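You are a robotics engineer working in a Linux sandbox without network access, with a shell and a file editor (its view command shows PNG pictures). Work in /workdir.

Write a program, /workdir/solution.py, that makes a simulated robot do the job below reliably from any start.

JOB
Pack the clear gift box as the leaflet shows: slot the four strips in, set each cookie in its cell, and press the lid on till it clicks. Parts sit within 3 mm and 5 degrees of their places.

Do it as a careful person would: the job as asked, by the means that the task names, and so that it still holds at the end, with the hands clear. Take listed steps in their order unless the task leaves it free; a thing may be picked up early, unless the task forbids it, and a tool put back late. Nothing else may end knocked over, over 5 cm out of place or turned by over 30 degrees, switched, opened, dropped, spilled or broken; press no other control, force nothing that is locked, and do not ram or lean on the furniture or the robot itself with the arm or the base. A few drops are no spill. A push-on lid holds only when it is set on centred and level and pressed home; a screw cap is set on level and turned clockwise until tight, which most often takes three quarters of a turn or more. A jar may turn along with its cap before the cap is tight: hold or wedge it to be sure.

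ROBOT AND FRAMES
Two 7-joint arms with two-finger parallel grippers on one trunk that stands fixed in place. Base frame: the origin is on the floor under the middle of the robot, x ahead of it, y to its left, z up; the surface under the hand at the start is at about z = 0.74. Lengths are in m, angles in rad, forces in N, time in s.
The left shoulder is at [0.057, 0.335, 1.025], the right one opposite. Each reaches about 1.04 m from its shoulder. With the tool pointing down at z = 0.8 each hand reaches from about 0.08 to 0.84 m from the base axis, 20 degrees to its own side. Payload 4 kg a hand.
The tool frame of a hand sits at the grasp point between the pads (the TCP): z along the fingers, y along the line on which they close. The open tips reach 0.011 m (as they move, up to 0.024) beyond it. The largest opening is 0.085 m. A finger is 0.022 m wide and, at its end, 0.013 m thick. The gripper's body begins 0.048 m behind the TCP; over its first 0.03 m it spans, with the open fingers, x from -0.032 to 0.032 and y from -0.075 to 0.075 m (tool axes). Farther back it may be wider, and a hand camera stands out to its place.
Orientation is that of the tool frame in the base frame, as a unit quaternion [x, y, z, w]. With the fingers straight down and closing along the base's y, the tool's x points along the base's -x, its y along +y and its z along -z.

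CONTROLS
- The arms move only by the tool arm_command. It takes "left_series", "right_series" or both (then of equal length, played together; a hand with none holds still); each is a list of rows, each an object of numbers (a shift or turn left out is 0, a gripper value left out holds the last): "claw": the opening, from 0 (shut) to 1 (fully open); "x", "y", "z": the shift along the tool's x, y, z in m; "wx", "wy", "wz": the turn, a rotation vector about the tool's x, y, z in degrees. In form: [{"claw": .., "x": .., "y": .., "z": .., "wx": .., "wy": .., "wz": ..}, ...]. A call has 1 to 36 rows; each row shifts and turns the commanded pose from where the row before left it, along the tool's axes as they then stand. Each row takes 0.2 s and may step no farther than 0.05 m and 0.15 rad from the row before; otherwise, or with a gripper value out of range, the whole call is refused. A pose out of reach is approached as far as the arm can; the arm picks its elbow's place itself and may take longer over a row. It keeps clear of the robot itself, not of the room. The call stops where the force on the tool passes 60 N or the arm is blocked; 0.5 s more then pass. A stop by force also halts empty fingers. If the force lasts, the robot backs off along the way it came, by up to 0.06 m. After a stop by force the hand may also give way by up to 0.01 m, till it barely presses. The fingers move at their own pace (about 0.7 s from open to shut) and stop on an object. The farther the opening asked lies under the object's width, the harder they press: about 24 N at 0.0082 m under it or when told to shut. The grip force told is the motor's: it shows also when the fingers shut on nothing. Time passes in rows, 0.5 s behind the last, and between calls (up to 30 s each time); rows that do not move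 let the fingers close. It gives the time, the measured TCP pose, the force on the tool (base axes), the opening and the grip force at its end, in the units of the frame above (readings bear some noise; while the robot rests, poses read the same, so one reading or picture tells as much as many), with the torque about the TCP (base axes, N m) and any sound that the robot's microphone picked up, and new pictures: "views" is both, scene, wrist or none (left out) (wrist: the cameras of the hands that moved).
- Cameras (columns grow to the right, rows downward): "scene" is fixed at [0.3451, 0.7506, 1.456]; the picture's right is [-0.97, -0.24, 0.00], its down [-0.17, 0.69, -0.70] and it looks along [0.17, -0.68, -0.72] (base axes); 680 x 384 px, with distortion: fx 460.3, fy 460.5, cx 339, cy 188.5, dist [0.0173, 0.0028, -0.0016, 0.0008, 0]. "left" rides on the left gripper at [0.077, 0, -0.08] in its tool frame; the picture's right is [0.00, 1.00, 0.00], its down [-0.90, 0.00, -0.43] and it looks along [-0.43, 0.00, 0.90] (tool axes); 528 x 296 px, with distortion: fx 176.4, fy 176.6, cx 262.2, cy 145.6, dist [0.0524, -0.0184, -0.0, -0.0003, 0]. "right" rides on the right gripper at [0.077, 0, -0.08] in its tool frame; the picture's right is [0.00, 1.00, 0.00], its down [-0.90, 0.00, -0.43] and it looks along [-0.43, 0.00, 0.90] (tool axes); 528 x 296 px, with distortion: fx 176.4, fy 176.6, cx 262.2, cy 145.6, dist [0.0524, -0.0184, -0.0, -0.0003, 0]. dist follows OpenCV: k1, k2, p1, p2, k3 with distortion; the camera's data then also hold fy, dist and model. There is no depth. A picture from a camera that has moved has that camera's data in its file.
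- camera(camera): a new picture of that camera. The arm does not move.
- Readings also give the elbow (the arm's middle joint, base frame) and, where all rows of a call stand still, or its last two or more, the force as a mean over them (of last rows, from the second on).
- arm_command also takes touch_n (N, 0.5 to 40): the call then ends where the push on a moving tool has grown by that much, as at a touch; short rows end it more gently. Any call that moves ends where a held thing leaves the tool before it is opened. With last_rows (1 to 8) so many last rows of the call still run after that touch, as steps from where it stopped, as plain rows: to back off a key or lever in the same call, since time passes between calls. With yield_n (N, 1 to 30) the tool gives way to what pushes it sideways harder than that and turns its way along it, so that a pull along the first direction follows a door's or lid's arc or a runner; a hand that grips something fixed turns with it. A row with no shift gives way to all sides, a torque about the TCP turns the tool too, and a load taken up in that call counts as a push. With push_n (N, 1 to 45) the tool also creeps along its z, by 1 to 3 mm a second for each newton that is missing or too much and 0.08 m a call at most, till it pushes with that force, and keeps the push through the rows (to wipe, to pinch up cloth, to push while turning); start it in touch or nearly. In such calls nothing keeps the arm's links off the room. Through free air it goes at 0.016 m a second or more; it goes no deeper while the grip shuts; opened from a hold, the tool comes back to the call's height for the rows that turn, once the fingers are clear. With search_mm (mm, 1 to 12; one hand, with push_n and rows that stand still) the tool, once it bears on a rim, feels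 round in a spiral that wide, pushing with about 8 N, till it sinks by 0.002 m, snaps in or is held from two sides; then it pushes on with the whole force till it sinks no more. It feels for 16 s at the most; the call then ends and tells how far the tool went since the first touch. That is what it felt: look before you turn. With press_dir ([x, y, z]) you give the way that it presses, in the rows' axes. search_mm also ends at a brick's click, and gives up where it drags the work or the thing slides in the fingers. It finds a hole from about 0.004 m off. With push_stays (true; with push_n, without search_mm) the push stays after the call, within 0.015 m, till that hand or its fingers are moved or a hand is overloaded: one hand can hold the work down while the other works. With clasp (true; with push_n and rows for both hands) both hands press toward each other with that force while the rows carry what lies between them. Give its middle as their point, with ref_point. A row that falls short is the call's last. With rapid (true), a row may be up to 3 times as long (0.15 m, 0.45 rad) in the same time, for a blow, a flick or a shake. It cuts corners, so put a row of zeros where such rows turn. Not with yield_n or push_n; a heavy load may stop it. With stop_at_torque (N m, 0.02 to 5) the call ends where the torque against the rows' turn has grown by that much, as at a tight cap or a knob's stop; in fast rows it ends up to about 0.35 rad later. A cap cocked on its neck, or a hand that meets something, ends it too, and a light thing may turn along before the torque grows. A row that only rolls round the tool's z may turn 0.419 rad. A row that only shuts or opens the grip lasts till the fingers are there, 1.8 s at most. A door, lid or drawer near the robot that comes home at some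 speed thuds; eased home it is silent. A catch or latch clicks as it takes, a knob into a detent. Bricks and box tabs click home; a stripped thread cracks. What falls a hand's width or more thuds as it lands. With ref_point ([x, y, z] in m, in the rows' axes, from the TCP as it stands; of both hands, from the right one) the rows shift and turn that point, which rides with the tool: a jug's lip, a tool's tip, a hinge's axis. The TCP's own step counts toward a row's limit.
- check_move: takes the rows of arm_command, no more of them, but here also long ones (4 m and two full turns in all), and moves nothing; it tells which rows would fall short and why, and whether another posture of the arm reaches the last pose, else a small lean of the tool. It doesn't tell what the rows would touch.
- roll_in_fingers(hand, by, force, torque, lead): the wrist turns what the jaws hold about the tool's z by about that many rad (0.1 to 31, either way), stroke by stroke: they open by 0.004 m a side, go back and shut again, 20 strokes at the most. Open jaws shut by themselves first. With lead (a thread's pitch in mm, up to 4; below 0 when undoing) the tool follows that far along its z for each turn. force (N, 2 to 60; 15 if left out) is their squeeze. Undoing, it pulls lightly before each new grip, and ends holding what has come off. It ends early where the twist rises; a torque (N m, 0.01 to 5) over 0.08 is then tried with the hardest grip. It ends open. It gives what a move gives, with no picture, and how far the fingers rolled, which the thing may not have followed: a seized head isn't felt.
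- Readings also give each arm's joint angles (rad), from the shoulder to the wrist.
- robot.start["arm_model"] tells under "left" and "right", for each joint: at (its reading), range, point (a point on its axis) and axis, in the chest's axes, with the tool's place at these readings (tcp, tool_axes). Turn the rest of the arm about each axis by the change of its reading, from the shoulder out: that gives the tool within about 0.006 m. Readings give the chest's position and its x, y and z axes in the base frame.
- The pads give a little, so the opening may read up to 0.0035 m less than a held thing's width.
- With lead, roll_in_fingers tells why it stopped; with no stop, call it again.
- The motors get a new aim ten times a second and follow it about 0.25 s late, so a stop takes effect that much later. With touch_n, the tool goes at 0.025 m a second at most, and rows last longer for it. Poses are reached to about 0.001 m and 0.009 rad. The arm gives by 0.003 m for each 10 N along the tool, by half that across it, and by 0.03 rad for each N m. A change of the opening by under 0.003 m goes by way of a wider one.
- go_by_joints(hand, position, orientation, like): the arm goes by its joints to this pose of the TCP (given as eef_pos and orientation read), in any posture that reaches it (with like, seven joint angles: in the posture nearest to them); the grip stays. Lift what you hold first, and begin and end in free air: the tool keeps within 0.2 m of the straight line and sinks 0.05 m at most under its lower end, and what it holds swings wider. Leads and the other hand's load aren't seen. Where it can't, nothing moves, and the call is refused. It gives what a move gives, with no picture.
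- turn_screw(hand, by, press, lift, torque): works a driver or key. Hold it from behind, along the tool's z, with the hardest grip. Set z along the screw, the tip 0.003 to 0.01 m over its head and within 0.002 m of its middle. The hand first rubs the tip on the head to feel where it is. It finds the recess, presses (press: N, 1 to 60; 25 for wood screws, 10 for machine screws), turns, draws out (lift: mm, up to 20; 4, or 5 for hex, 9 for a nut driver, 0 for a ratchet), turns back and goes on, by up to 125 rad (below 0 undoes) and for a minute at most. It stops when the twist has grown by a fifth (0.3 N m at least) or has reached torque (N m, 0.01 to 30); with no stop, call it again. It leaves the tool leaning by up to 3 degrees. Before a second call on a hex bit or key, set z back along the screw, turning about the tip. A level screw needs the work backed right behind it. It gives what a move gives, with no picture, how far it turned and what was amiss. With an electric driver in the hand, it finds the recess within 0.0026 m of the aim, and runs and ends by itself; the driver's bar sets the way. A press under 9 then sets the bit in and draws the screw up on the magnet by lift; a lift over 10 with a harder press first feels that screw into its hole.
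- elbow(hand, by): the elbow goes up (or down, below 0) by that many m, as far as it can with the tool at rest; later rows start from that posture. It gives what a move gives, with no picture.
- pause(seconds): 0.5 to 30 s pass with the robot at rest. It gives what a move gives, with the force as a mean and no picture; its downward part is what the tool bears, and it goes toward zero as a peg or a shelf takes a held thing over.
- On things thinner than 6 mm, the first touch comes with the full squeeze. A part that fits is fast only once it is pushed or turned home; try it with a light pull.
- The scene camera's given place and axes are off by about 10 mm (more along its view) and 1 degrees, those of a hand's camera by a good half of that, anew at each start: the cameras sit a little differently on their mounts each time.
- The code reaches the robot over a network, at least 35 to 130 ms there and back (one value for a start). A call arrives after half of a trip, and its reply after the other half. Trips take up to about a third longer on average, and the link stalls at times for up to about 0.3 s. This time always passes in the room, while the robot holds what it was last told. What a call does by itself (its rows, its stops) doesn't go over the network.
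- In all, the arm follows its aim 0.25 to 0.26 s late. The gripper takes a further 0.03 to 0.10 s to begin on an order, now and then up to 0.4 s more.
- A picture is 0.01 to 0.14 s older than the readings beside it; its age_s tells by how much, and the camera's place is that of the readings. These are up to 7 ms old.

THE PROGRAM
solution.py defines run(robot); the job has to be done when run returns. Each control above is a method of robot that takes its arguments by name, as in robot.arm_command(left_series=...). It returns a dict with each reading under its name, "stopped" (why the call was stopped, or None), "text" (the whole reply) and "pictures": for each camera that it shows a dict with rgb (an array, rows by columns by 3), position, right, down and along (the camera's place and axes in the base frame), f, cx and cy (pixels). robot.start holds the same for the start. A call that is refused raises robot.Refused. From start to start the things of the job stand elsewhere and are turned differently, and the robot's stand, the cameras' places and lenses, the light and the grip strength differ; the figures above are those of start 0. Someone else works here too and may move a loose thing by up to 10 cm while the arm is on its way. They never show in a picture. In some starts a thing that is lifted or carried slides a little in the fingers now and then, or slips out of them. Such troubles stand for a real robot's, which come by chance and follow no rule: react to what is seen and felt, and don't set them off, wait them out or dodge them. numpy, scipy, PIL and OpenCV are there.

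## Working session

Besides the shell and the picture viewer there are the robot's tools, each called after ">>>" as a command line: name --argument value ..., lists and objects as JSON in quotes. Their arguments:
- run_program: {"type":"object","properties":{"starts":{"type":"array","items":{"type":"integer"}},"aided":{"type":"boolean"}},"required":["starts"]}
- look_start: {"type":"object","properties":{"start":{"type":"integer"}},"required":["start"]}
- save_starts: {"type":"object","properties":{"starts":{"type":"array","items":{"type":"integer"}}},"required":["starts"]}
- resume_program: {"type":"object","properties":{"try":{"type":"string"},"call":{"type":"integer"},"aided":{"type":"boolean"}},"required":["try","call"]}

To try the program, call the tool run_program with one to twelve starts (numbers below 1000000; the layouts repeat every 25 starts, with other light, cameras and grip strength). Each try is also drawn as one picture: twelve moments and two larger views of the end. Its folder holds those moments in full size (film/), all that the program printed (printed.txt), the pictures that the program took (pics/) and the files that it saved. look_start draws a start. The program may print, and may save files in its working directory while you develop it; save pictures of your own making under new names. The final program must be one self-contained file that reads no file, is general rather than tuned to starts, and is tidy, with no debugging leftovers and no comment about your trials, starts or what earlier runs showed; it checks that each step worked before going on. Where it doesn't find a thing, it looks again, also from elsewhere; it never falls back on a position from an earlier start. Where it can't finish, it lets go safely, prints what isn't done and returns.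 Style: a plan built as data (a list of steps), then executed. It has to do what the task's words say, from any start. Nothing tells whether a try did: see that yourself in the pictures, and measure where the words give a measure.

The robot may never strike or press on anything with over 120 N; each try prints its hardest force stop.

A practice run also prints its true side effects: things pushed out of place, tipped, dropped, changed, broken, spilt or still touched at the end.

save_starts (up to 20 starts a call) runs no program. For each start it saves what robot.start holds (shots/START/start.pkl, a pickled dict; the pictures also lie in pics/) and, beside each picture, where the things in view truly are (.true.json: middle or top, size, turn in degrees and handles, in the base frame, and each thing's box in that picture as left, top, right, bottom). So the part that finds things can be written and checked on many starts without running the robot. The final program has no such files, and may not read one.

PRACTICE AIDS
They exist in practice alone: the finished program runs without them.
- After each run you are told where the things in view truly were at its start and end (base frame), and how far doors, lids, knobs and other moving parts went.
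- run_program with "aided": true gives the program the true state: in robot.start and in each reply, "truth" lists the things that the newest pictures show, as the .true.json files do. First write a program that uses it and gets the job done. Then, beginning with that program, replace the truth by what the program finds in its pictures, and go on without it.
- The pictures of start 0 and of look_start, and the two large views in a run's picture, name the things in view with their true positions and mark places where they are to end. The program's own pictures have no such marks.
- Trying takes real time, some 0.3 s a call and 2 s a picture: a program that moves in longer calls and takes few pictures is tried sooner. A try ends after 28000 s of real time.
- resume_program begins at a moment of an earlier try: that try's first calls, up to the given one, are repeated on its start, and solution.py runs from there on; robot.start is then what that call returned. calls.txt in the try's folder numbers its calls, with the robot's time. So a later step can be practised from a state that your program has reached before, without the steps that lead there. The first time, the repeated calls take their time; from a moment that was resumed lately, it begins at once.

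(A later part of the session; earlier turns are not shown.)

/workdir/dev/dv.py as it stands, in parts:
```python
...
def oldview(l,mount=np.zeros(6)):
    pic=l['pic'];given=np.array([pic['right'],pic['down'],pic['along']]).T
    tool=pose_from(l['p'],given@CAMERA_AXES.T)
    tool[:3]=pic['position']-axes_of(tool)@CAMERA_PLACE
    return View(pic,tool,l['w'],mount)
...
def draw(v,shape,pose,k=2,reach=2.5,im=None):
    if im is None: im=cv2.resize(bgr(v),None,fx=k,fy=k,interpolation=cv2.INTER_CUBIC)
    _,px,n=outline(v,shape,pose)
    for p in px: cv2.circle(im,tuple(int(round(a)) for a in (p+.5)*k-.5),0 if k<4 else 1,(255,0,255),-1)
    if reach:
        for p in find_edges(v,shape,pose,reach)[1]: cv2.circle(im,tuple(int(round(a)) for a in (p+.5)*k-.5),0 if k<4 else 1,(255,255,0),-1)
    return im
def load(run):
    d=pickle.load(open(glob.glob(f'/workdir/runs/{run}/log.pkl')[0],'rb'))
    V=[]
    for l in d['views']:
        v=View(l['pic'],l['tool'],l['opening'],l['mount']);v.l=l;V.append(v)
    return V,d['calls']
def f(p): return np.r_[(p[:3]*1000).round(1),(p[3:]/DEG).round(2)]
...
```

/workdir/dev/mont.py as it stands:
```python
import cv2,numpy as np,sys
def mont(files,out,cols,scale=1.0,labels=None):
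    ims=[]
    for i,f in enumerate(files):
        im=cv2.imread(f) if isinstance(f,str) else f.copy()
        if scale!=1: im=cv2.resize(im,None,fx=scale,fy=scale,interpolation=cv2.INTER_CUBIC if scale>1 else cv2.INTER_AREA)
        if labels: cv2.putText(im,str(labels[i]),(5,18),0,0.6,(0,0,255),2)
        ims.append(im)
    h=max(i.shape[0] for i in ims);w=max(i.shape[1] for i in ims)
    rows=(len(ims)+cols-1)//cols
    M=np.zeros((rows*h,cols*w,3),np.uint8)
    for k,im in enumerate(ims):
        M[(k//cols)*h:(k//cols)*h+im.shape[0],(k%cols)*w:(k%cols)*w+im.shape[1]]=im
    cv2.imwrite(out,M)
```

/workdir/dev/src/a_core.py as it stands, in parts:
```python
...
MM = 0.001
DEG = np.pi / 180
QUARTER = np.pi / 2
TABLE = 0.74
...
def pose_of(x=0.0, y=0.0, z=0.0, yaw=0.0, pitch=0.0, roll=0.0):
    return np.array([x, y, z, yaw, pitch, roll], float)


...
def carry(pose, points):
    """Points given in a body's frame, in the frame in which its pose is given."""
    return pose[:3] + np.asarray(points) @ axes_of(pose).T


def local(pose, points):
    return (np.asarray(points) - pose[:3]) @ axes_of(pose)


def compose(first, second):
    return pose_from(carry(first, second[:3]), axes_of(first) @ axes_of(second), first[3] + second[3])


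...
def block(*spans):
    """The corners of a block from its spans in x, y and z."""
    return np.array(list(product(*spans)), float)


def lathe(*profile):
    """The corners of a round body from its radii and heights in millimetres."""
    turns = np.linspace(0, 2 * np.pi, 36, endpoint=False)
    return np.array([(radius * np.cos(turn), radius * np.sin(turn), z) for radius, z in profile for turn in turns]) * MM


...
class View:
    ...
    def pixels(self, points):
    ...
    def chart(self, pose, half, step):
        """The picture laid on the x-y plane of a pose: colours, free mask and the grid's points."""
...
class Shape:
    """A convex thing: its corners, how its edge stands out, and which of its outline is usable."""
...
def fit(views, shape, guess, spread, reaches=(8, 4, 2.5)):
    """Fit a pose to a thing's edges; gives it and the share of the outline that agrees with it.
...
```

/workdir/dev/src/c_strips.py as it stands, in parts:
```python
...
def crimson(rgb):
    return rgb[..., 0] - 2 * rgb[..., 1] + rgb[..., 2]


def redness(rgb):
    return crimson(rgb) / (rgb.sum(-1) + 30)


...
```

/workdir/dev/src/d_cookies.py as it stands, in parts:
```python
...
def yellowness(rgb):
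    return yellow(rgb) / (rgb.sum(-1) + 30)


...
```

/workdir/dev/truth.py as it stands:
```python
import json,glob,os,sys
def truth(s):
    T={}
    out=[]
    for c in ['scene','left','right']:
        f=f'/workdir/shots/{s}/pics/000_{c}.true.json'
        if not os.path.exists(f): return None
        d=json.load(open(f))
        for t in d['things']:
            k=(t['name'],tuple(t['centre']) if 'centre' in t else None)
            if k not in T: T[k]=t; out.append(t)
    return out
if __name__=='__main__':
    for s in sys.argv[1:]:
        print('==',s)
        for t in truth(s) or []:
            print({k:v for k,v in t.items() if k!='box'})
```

View /workdir/dev/m1.png

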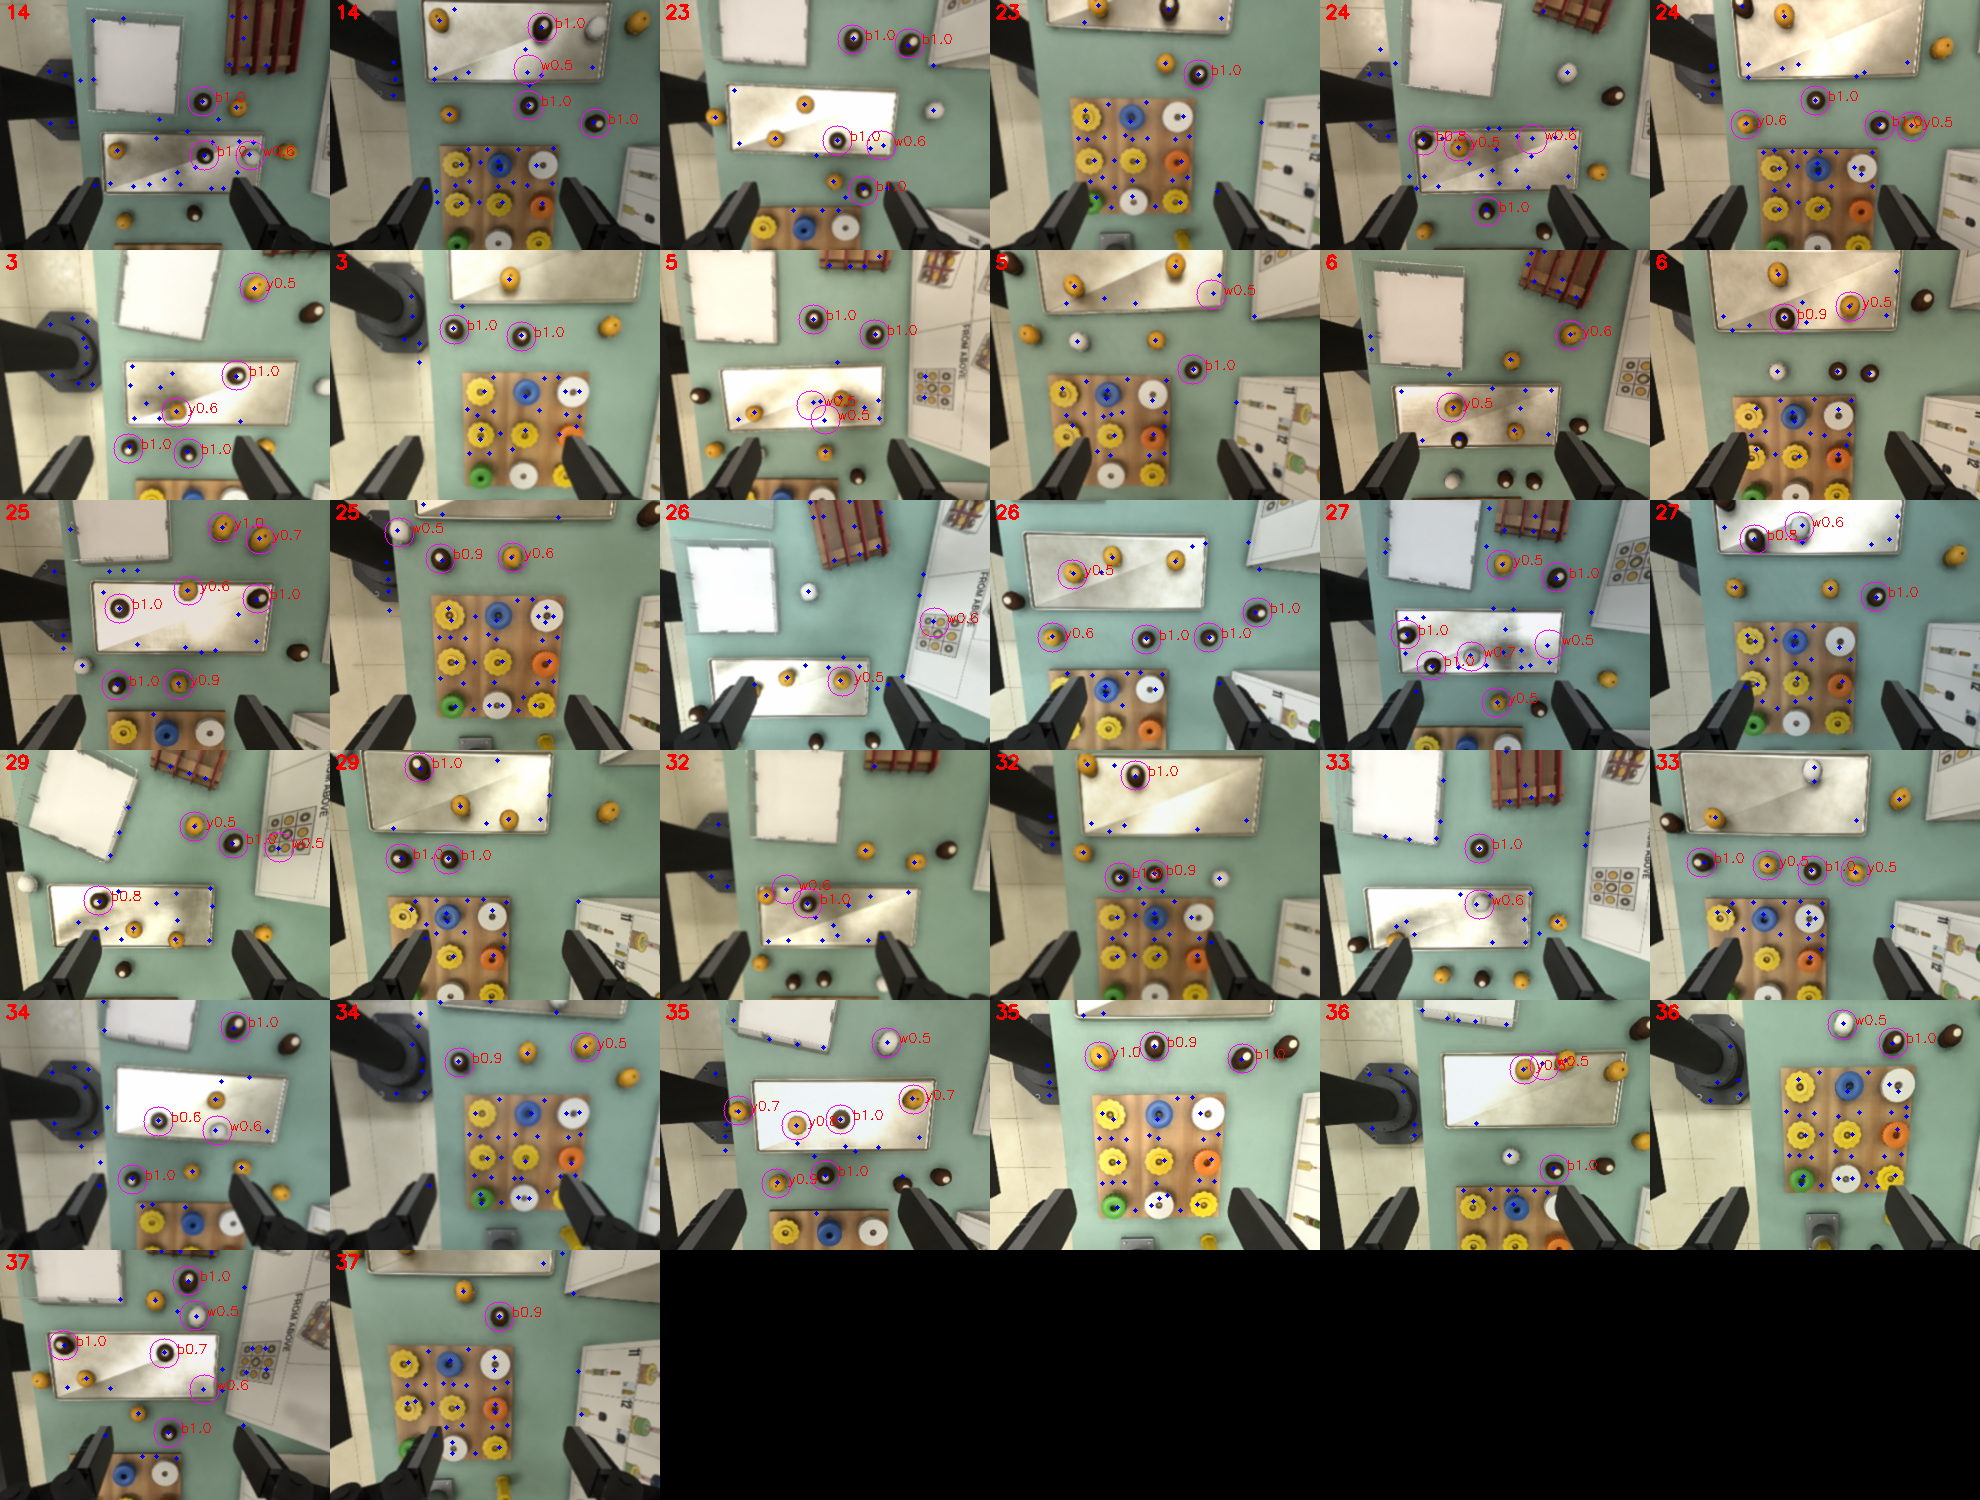

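```bash
cd /workdir/dev; python - <<'E'
from dv import *
V,C=load('014_start1')
S={}
for n,k,r in C:
    for t in r.get('truth') or []: S.setdefault(t['name'],t)
for k,t in S.items(): print(k,t['centre'],t['size'],t['yaw'],t['foot_top_z'])
E
cat > src/e_lid.py <<'E'
# ---------------------------------------------------------------- the lid

LID_HALF = 84.5 * MM
LID_TOP = TABLE + 10.5 * MM
LID_HELD = pose_of(z=-31 * MM)
KNOB_WIDTH = 27 * MM


def grey_on_table(inside, outside):
    return (crimson(inside) - crimson(outside)) / 5 * (redness(inside) < 0.06) * (yellowness(outside) < 0.08)


def lid_edge(points, eye):
    return abs(points[:, :2]).min(1) < LID_HALF - 6 * MM


LID = Shape(block((-LID_HALF, LID_HALF), (-LID_HALF, LID_HALF), (-1.5 * MM, 0)), grey_on_table, lid_edge)
KNOB = Shape(lathe((19, 0), (19, 1.5), (13.5, 27.5), (11.5, 29.5)), yellow_on_other)


def turn_lid(view, pose):
    """The lid's pose with the yaw at which its rim stands out best round the knob, and how well."""
    along = np.linspace(-70, 70, 15) * MM
    yaws = np.arange(-45, 45, 1.5) * DEG
    sides = [[carry(pose_of(yaw=yaw + side * QUARTER), np.c_[np.full(15, LID_HALF + across), along, np.zeros(15)])
              for across in (-5 * MM, 5 * MM)] for yaw, side in product(yaws, range(4))]
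    colours, free = view.colours(view.pixels(carry(pose, np.array(sides))))
    steps = np.clip(grey_on_table(colours[:, 0], colours[:, 1]), -2, 2) / 2 * free.all(1)
    scores = steps.reshape(len(yaws), -1).mean(1)
    best = (np.roll(scores, 1) + scores + np.roll(scores, -1)).argmax()
    return compose(pose, pose_of(yaw=yaws[best])), scores[best]


def spot_lid(view, around, box, half=0.25):
    """The pose of the lid on the table, found by its golden knob; None if it is not in view."""
    rgb, free, points = view.chart(pose_of(*around[:2], LID_TOP + 12 * MM), half, 2 * MM)
    gold = (yellowness(rgb) > 0.17) & free & (abs(local(box, points)[..., :2]).max(2) > 0.1)
    count, labels, stats, _ = cv2.connectedComponentsWithStats(cv2.morphologyEx(np.uint8(gold), cv2.MORPH_CLOSE, np.ones((3, 3))))
    lids = []
    for label in range(1, count):
        if 120 < stats[label, cv2.CC_STAT_AREA] < 700:
            guess = pose_of(*points[labels == label].mean(0)[:2], LID_TOP)
            lids.append(turn_lid(view, fit([view], KNOB, guess, [0.005, 0.005, 0, 0, 0, 0], (5, 2.5))[0]))
    lid, score = max(lids, key=lambda item: item[1], default=(None, 0))
    print("DEV lid scores", [round(item[1], 2) for item in lids])
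    return lid if score > 0.3 else None


E
python - <<'E'
from dv import *
m=np.array([-3.2,-1.7,-2.8,-0.3,3.6,-14.9])*1e-3
L=pickle.load(open('../runs/008_start0/left.pkl','rb'))
V=[oldview(l,m) for l in L];box=pose_of(0.4525,0.119,0.744,0.055)
ims=[]
for v in V:
    l=spot_lid(v,np.array([0.45,0.35]),box);p,a=fit([v],LID,l,[.003,.003,0,.05,0,0],(5,2.5));print(f(l),f(p),a)
    ims.append(draw(v,KNOB,l,3,im=draw(v,LID,p,3))[:650,400:1200])
print(f(fit(V,LID,p,[.003,.003,.003,.05,0,0],(5,2.5))[0]),f(fit(V,KNOB,p,[.003,.003,.003,0,0,0],(5,2.5))[0]))
mont(ims[:4],'m1.png',2)
from truth import truth
for fn in sorted(glob.glob('../runs/*/survey.pkl')):
    d=pickle.load(open(fn,'rb'));s=int(fn.split('start')[1].split('/')[0])
    T=[(t['centre'][:2],t['yaw']%90) for t in truth(s) or [] if 'lid' in t['name']]
    l=spot_lid(oldview(d['L'][1]),np.array([0.45,0.35]),pose_of());print(s,l if l is None else f(l)[[0,1,3]],T)
E
```

```text
clear gift box [0.358, -0.011, 0.758] [0.162, 0.162, 0.036] -90.0 [0.74, 0.776]
red divider strip [0.521, 0.102, 0.76] [0.154, 0.003, 0.024] -76.0 [0.748, 0.772]
white sugar cookie [0.499, -0.011, 0.753] [0.035, 0.035, 0.026] 19.0 [0.74, 0.766]
yellow pineapple cookie [0.565, -0.187, 0.757] [0.035, 0.035, 0.026] -25.0 [0.744, 0.77]
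brown cocoa cookie [0.264, -0.259, 0.753] [0.035, 0.035, 0.026] 110.0 [0.74, 0.766]
clear square lid [0.361, 0.188, 0.76] [0.169, 0.169, 0.04] -96.0 [0.74, 0.78]
white guide ring [0.519, -0.431, 0.761] [0.056, 0.056, 0.01] -90.0 [0.756, 0.766]
yellow fluted disc [0.347, -0.517, 0.761] [0.053, 0.053, 0.01] -90.0 [0.756, 0.766]
long cookie tray [0.458, -0.207, 0.744] [0.135, 0.33, 0.009] -90.0 [0.74, 0.749]
wooden strip rack [0.569, 0.114, 0.749] [0.14, 0.124, 0.018] -76.0 [0.74, 0.758]
DEV lid scores [np.float32(0.87), np.float32(-0.1)]
[495.6 342.9 750.5   1.5  -0.    0. ] [495.  343.4 750.5   1.1  -0.    0. ] 0.664
DEV lid scores [np.float32(0.83), np.float32(-0.03), np.float32(0.02)]
[497.  342.5 750.5   0.   -0.    0. ] [495.   342.6  750.5   -0.58  -0.     0.  ] 0.4574468085106383
DEV lid scores [np.float32(0.87), np.float32(0.13), np.float32(0.08)]
[495.7 342.4 750.5   0.   -0.    0. ] [495.7  341.9  750.5    0.92  -0.     0.  ] 0.7936507936507936
DEV lid scores [np.float32(0.97), np.float32(0.13)]
[496.6 342.8 750.5   0.   -0.    0. ] [495.3  342.1  750.5    0.97  -0.     0.  ] 0.7611940298507462
DEV lid scores [np.float32(0.87)]
[496.4 342.8 750.5   0.   -0.    0. ] [496.7  343.2  750.5    1.14  -0.     0.  ] 0.6984126984126984
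[495.9  342.6  752.3    1.07  -0.     0.  ] [495.8  342.5  752.1    1.14  -0.     0.  ]
DEV lid scores [np.float32(0.66), np.float32(0.15)]
14 [505.9 299.4 -21. ] []
DEV lid scores [np.float32(0.45), np.float32(0.08)]
23 [414.3 366.4   1.5] []
DEV lid scores [np.float32(0.78), np.float32(0.25), np.float32(0.11)]
24 [491.1 279.9 -15. ] []
DEV lid scores [np.float32(0.62), np.float32(0.11)]
3 [541.6 340.8 -24. ] []
DEV lid scores [np.float32(0.21)]
5 None []
DEV lid scores [np.float32(0.85), np.float32(0.22), np.float32(0.16)]
6 [409.4 243.   10.5] []
DEV lid scores [np.float32(1.0), np.float32(0.24), np.float32(0.29)]
25 [492.6 336.6   1.5] [([0.495, 0.342], 2.0)]
DEV lid scores [np.float32(0.9)]
26 [359.3 192.5  -6. ] [([0.361, 0.188], 84.0)]
DEV lid scores [np.float32(0.77)]
27 [414.9 298.3   6. ] [([0.419, 0.302], 5.0)]
DEV lid scores [np.float32(0.8), np.float32(0.15)]
29 [379.9 272.4  -4.5] [([0.38, 0.274], 85.0)]
DEV lid scores [np.float32(0.56)]
32 [497.7 293.6   0. ] [([0.495, 0.29], 0.0)]
DEV lid scores [np.float32(0.24), np.float32(0.09)]
33 None [([0.416, 0.31], 10.0)]
DEV lid scores [np.float32(0.46), np.float32(0.06), np.float32(0.1)]
34 [542.4 439.1   0. ] [([0.545, 0.442], 89.0)]
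DEV lid scores [np.float32(0.77)]
35 [459.5 363.8  -9. ] [([0.464, 0.364], 81.0)]
DEV lid scores [np.float32(0.81)]
36 [527.2 402.3  13.5] [([0.526, 0.402], 13.0)]
DEV lid scores [np.float32(0.12)]
37 None [([0.37, 0.409], 77.0)]
```

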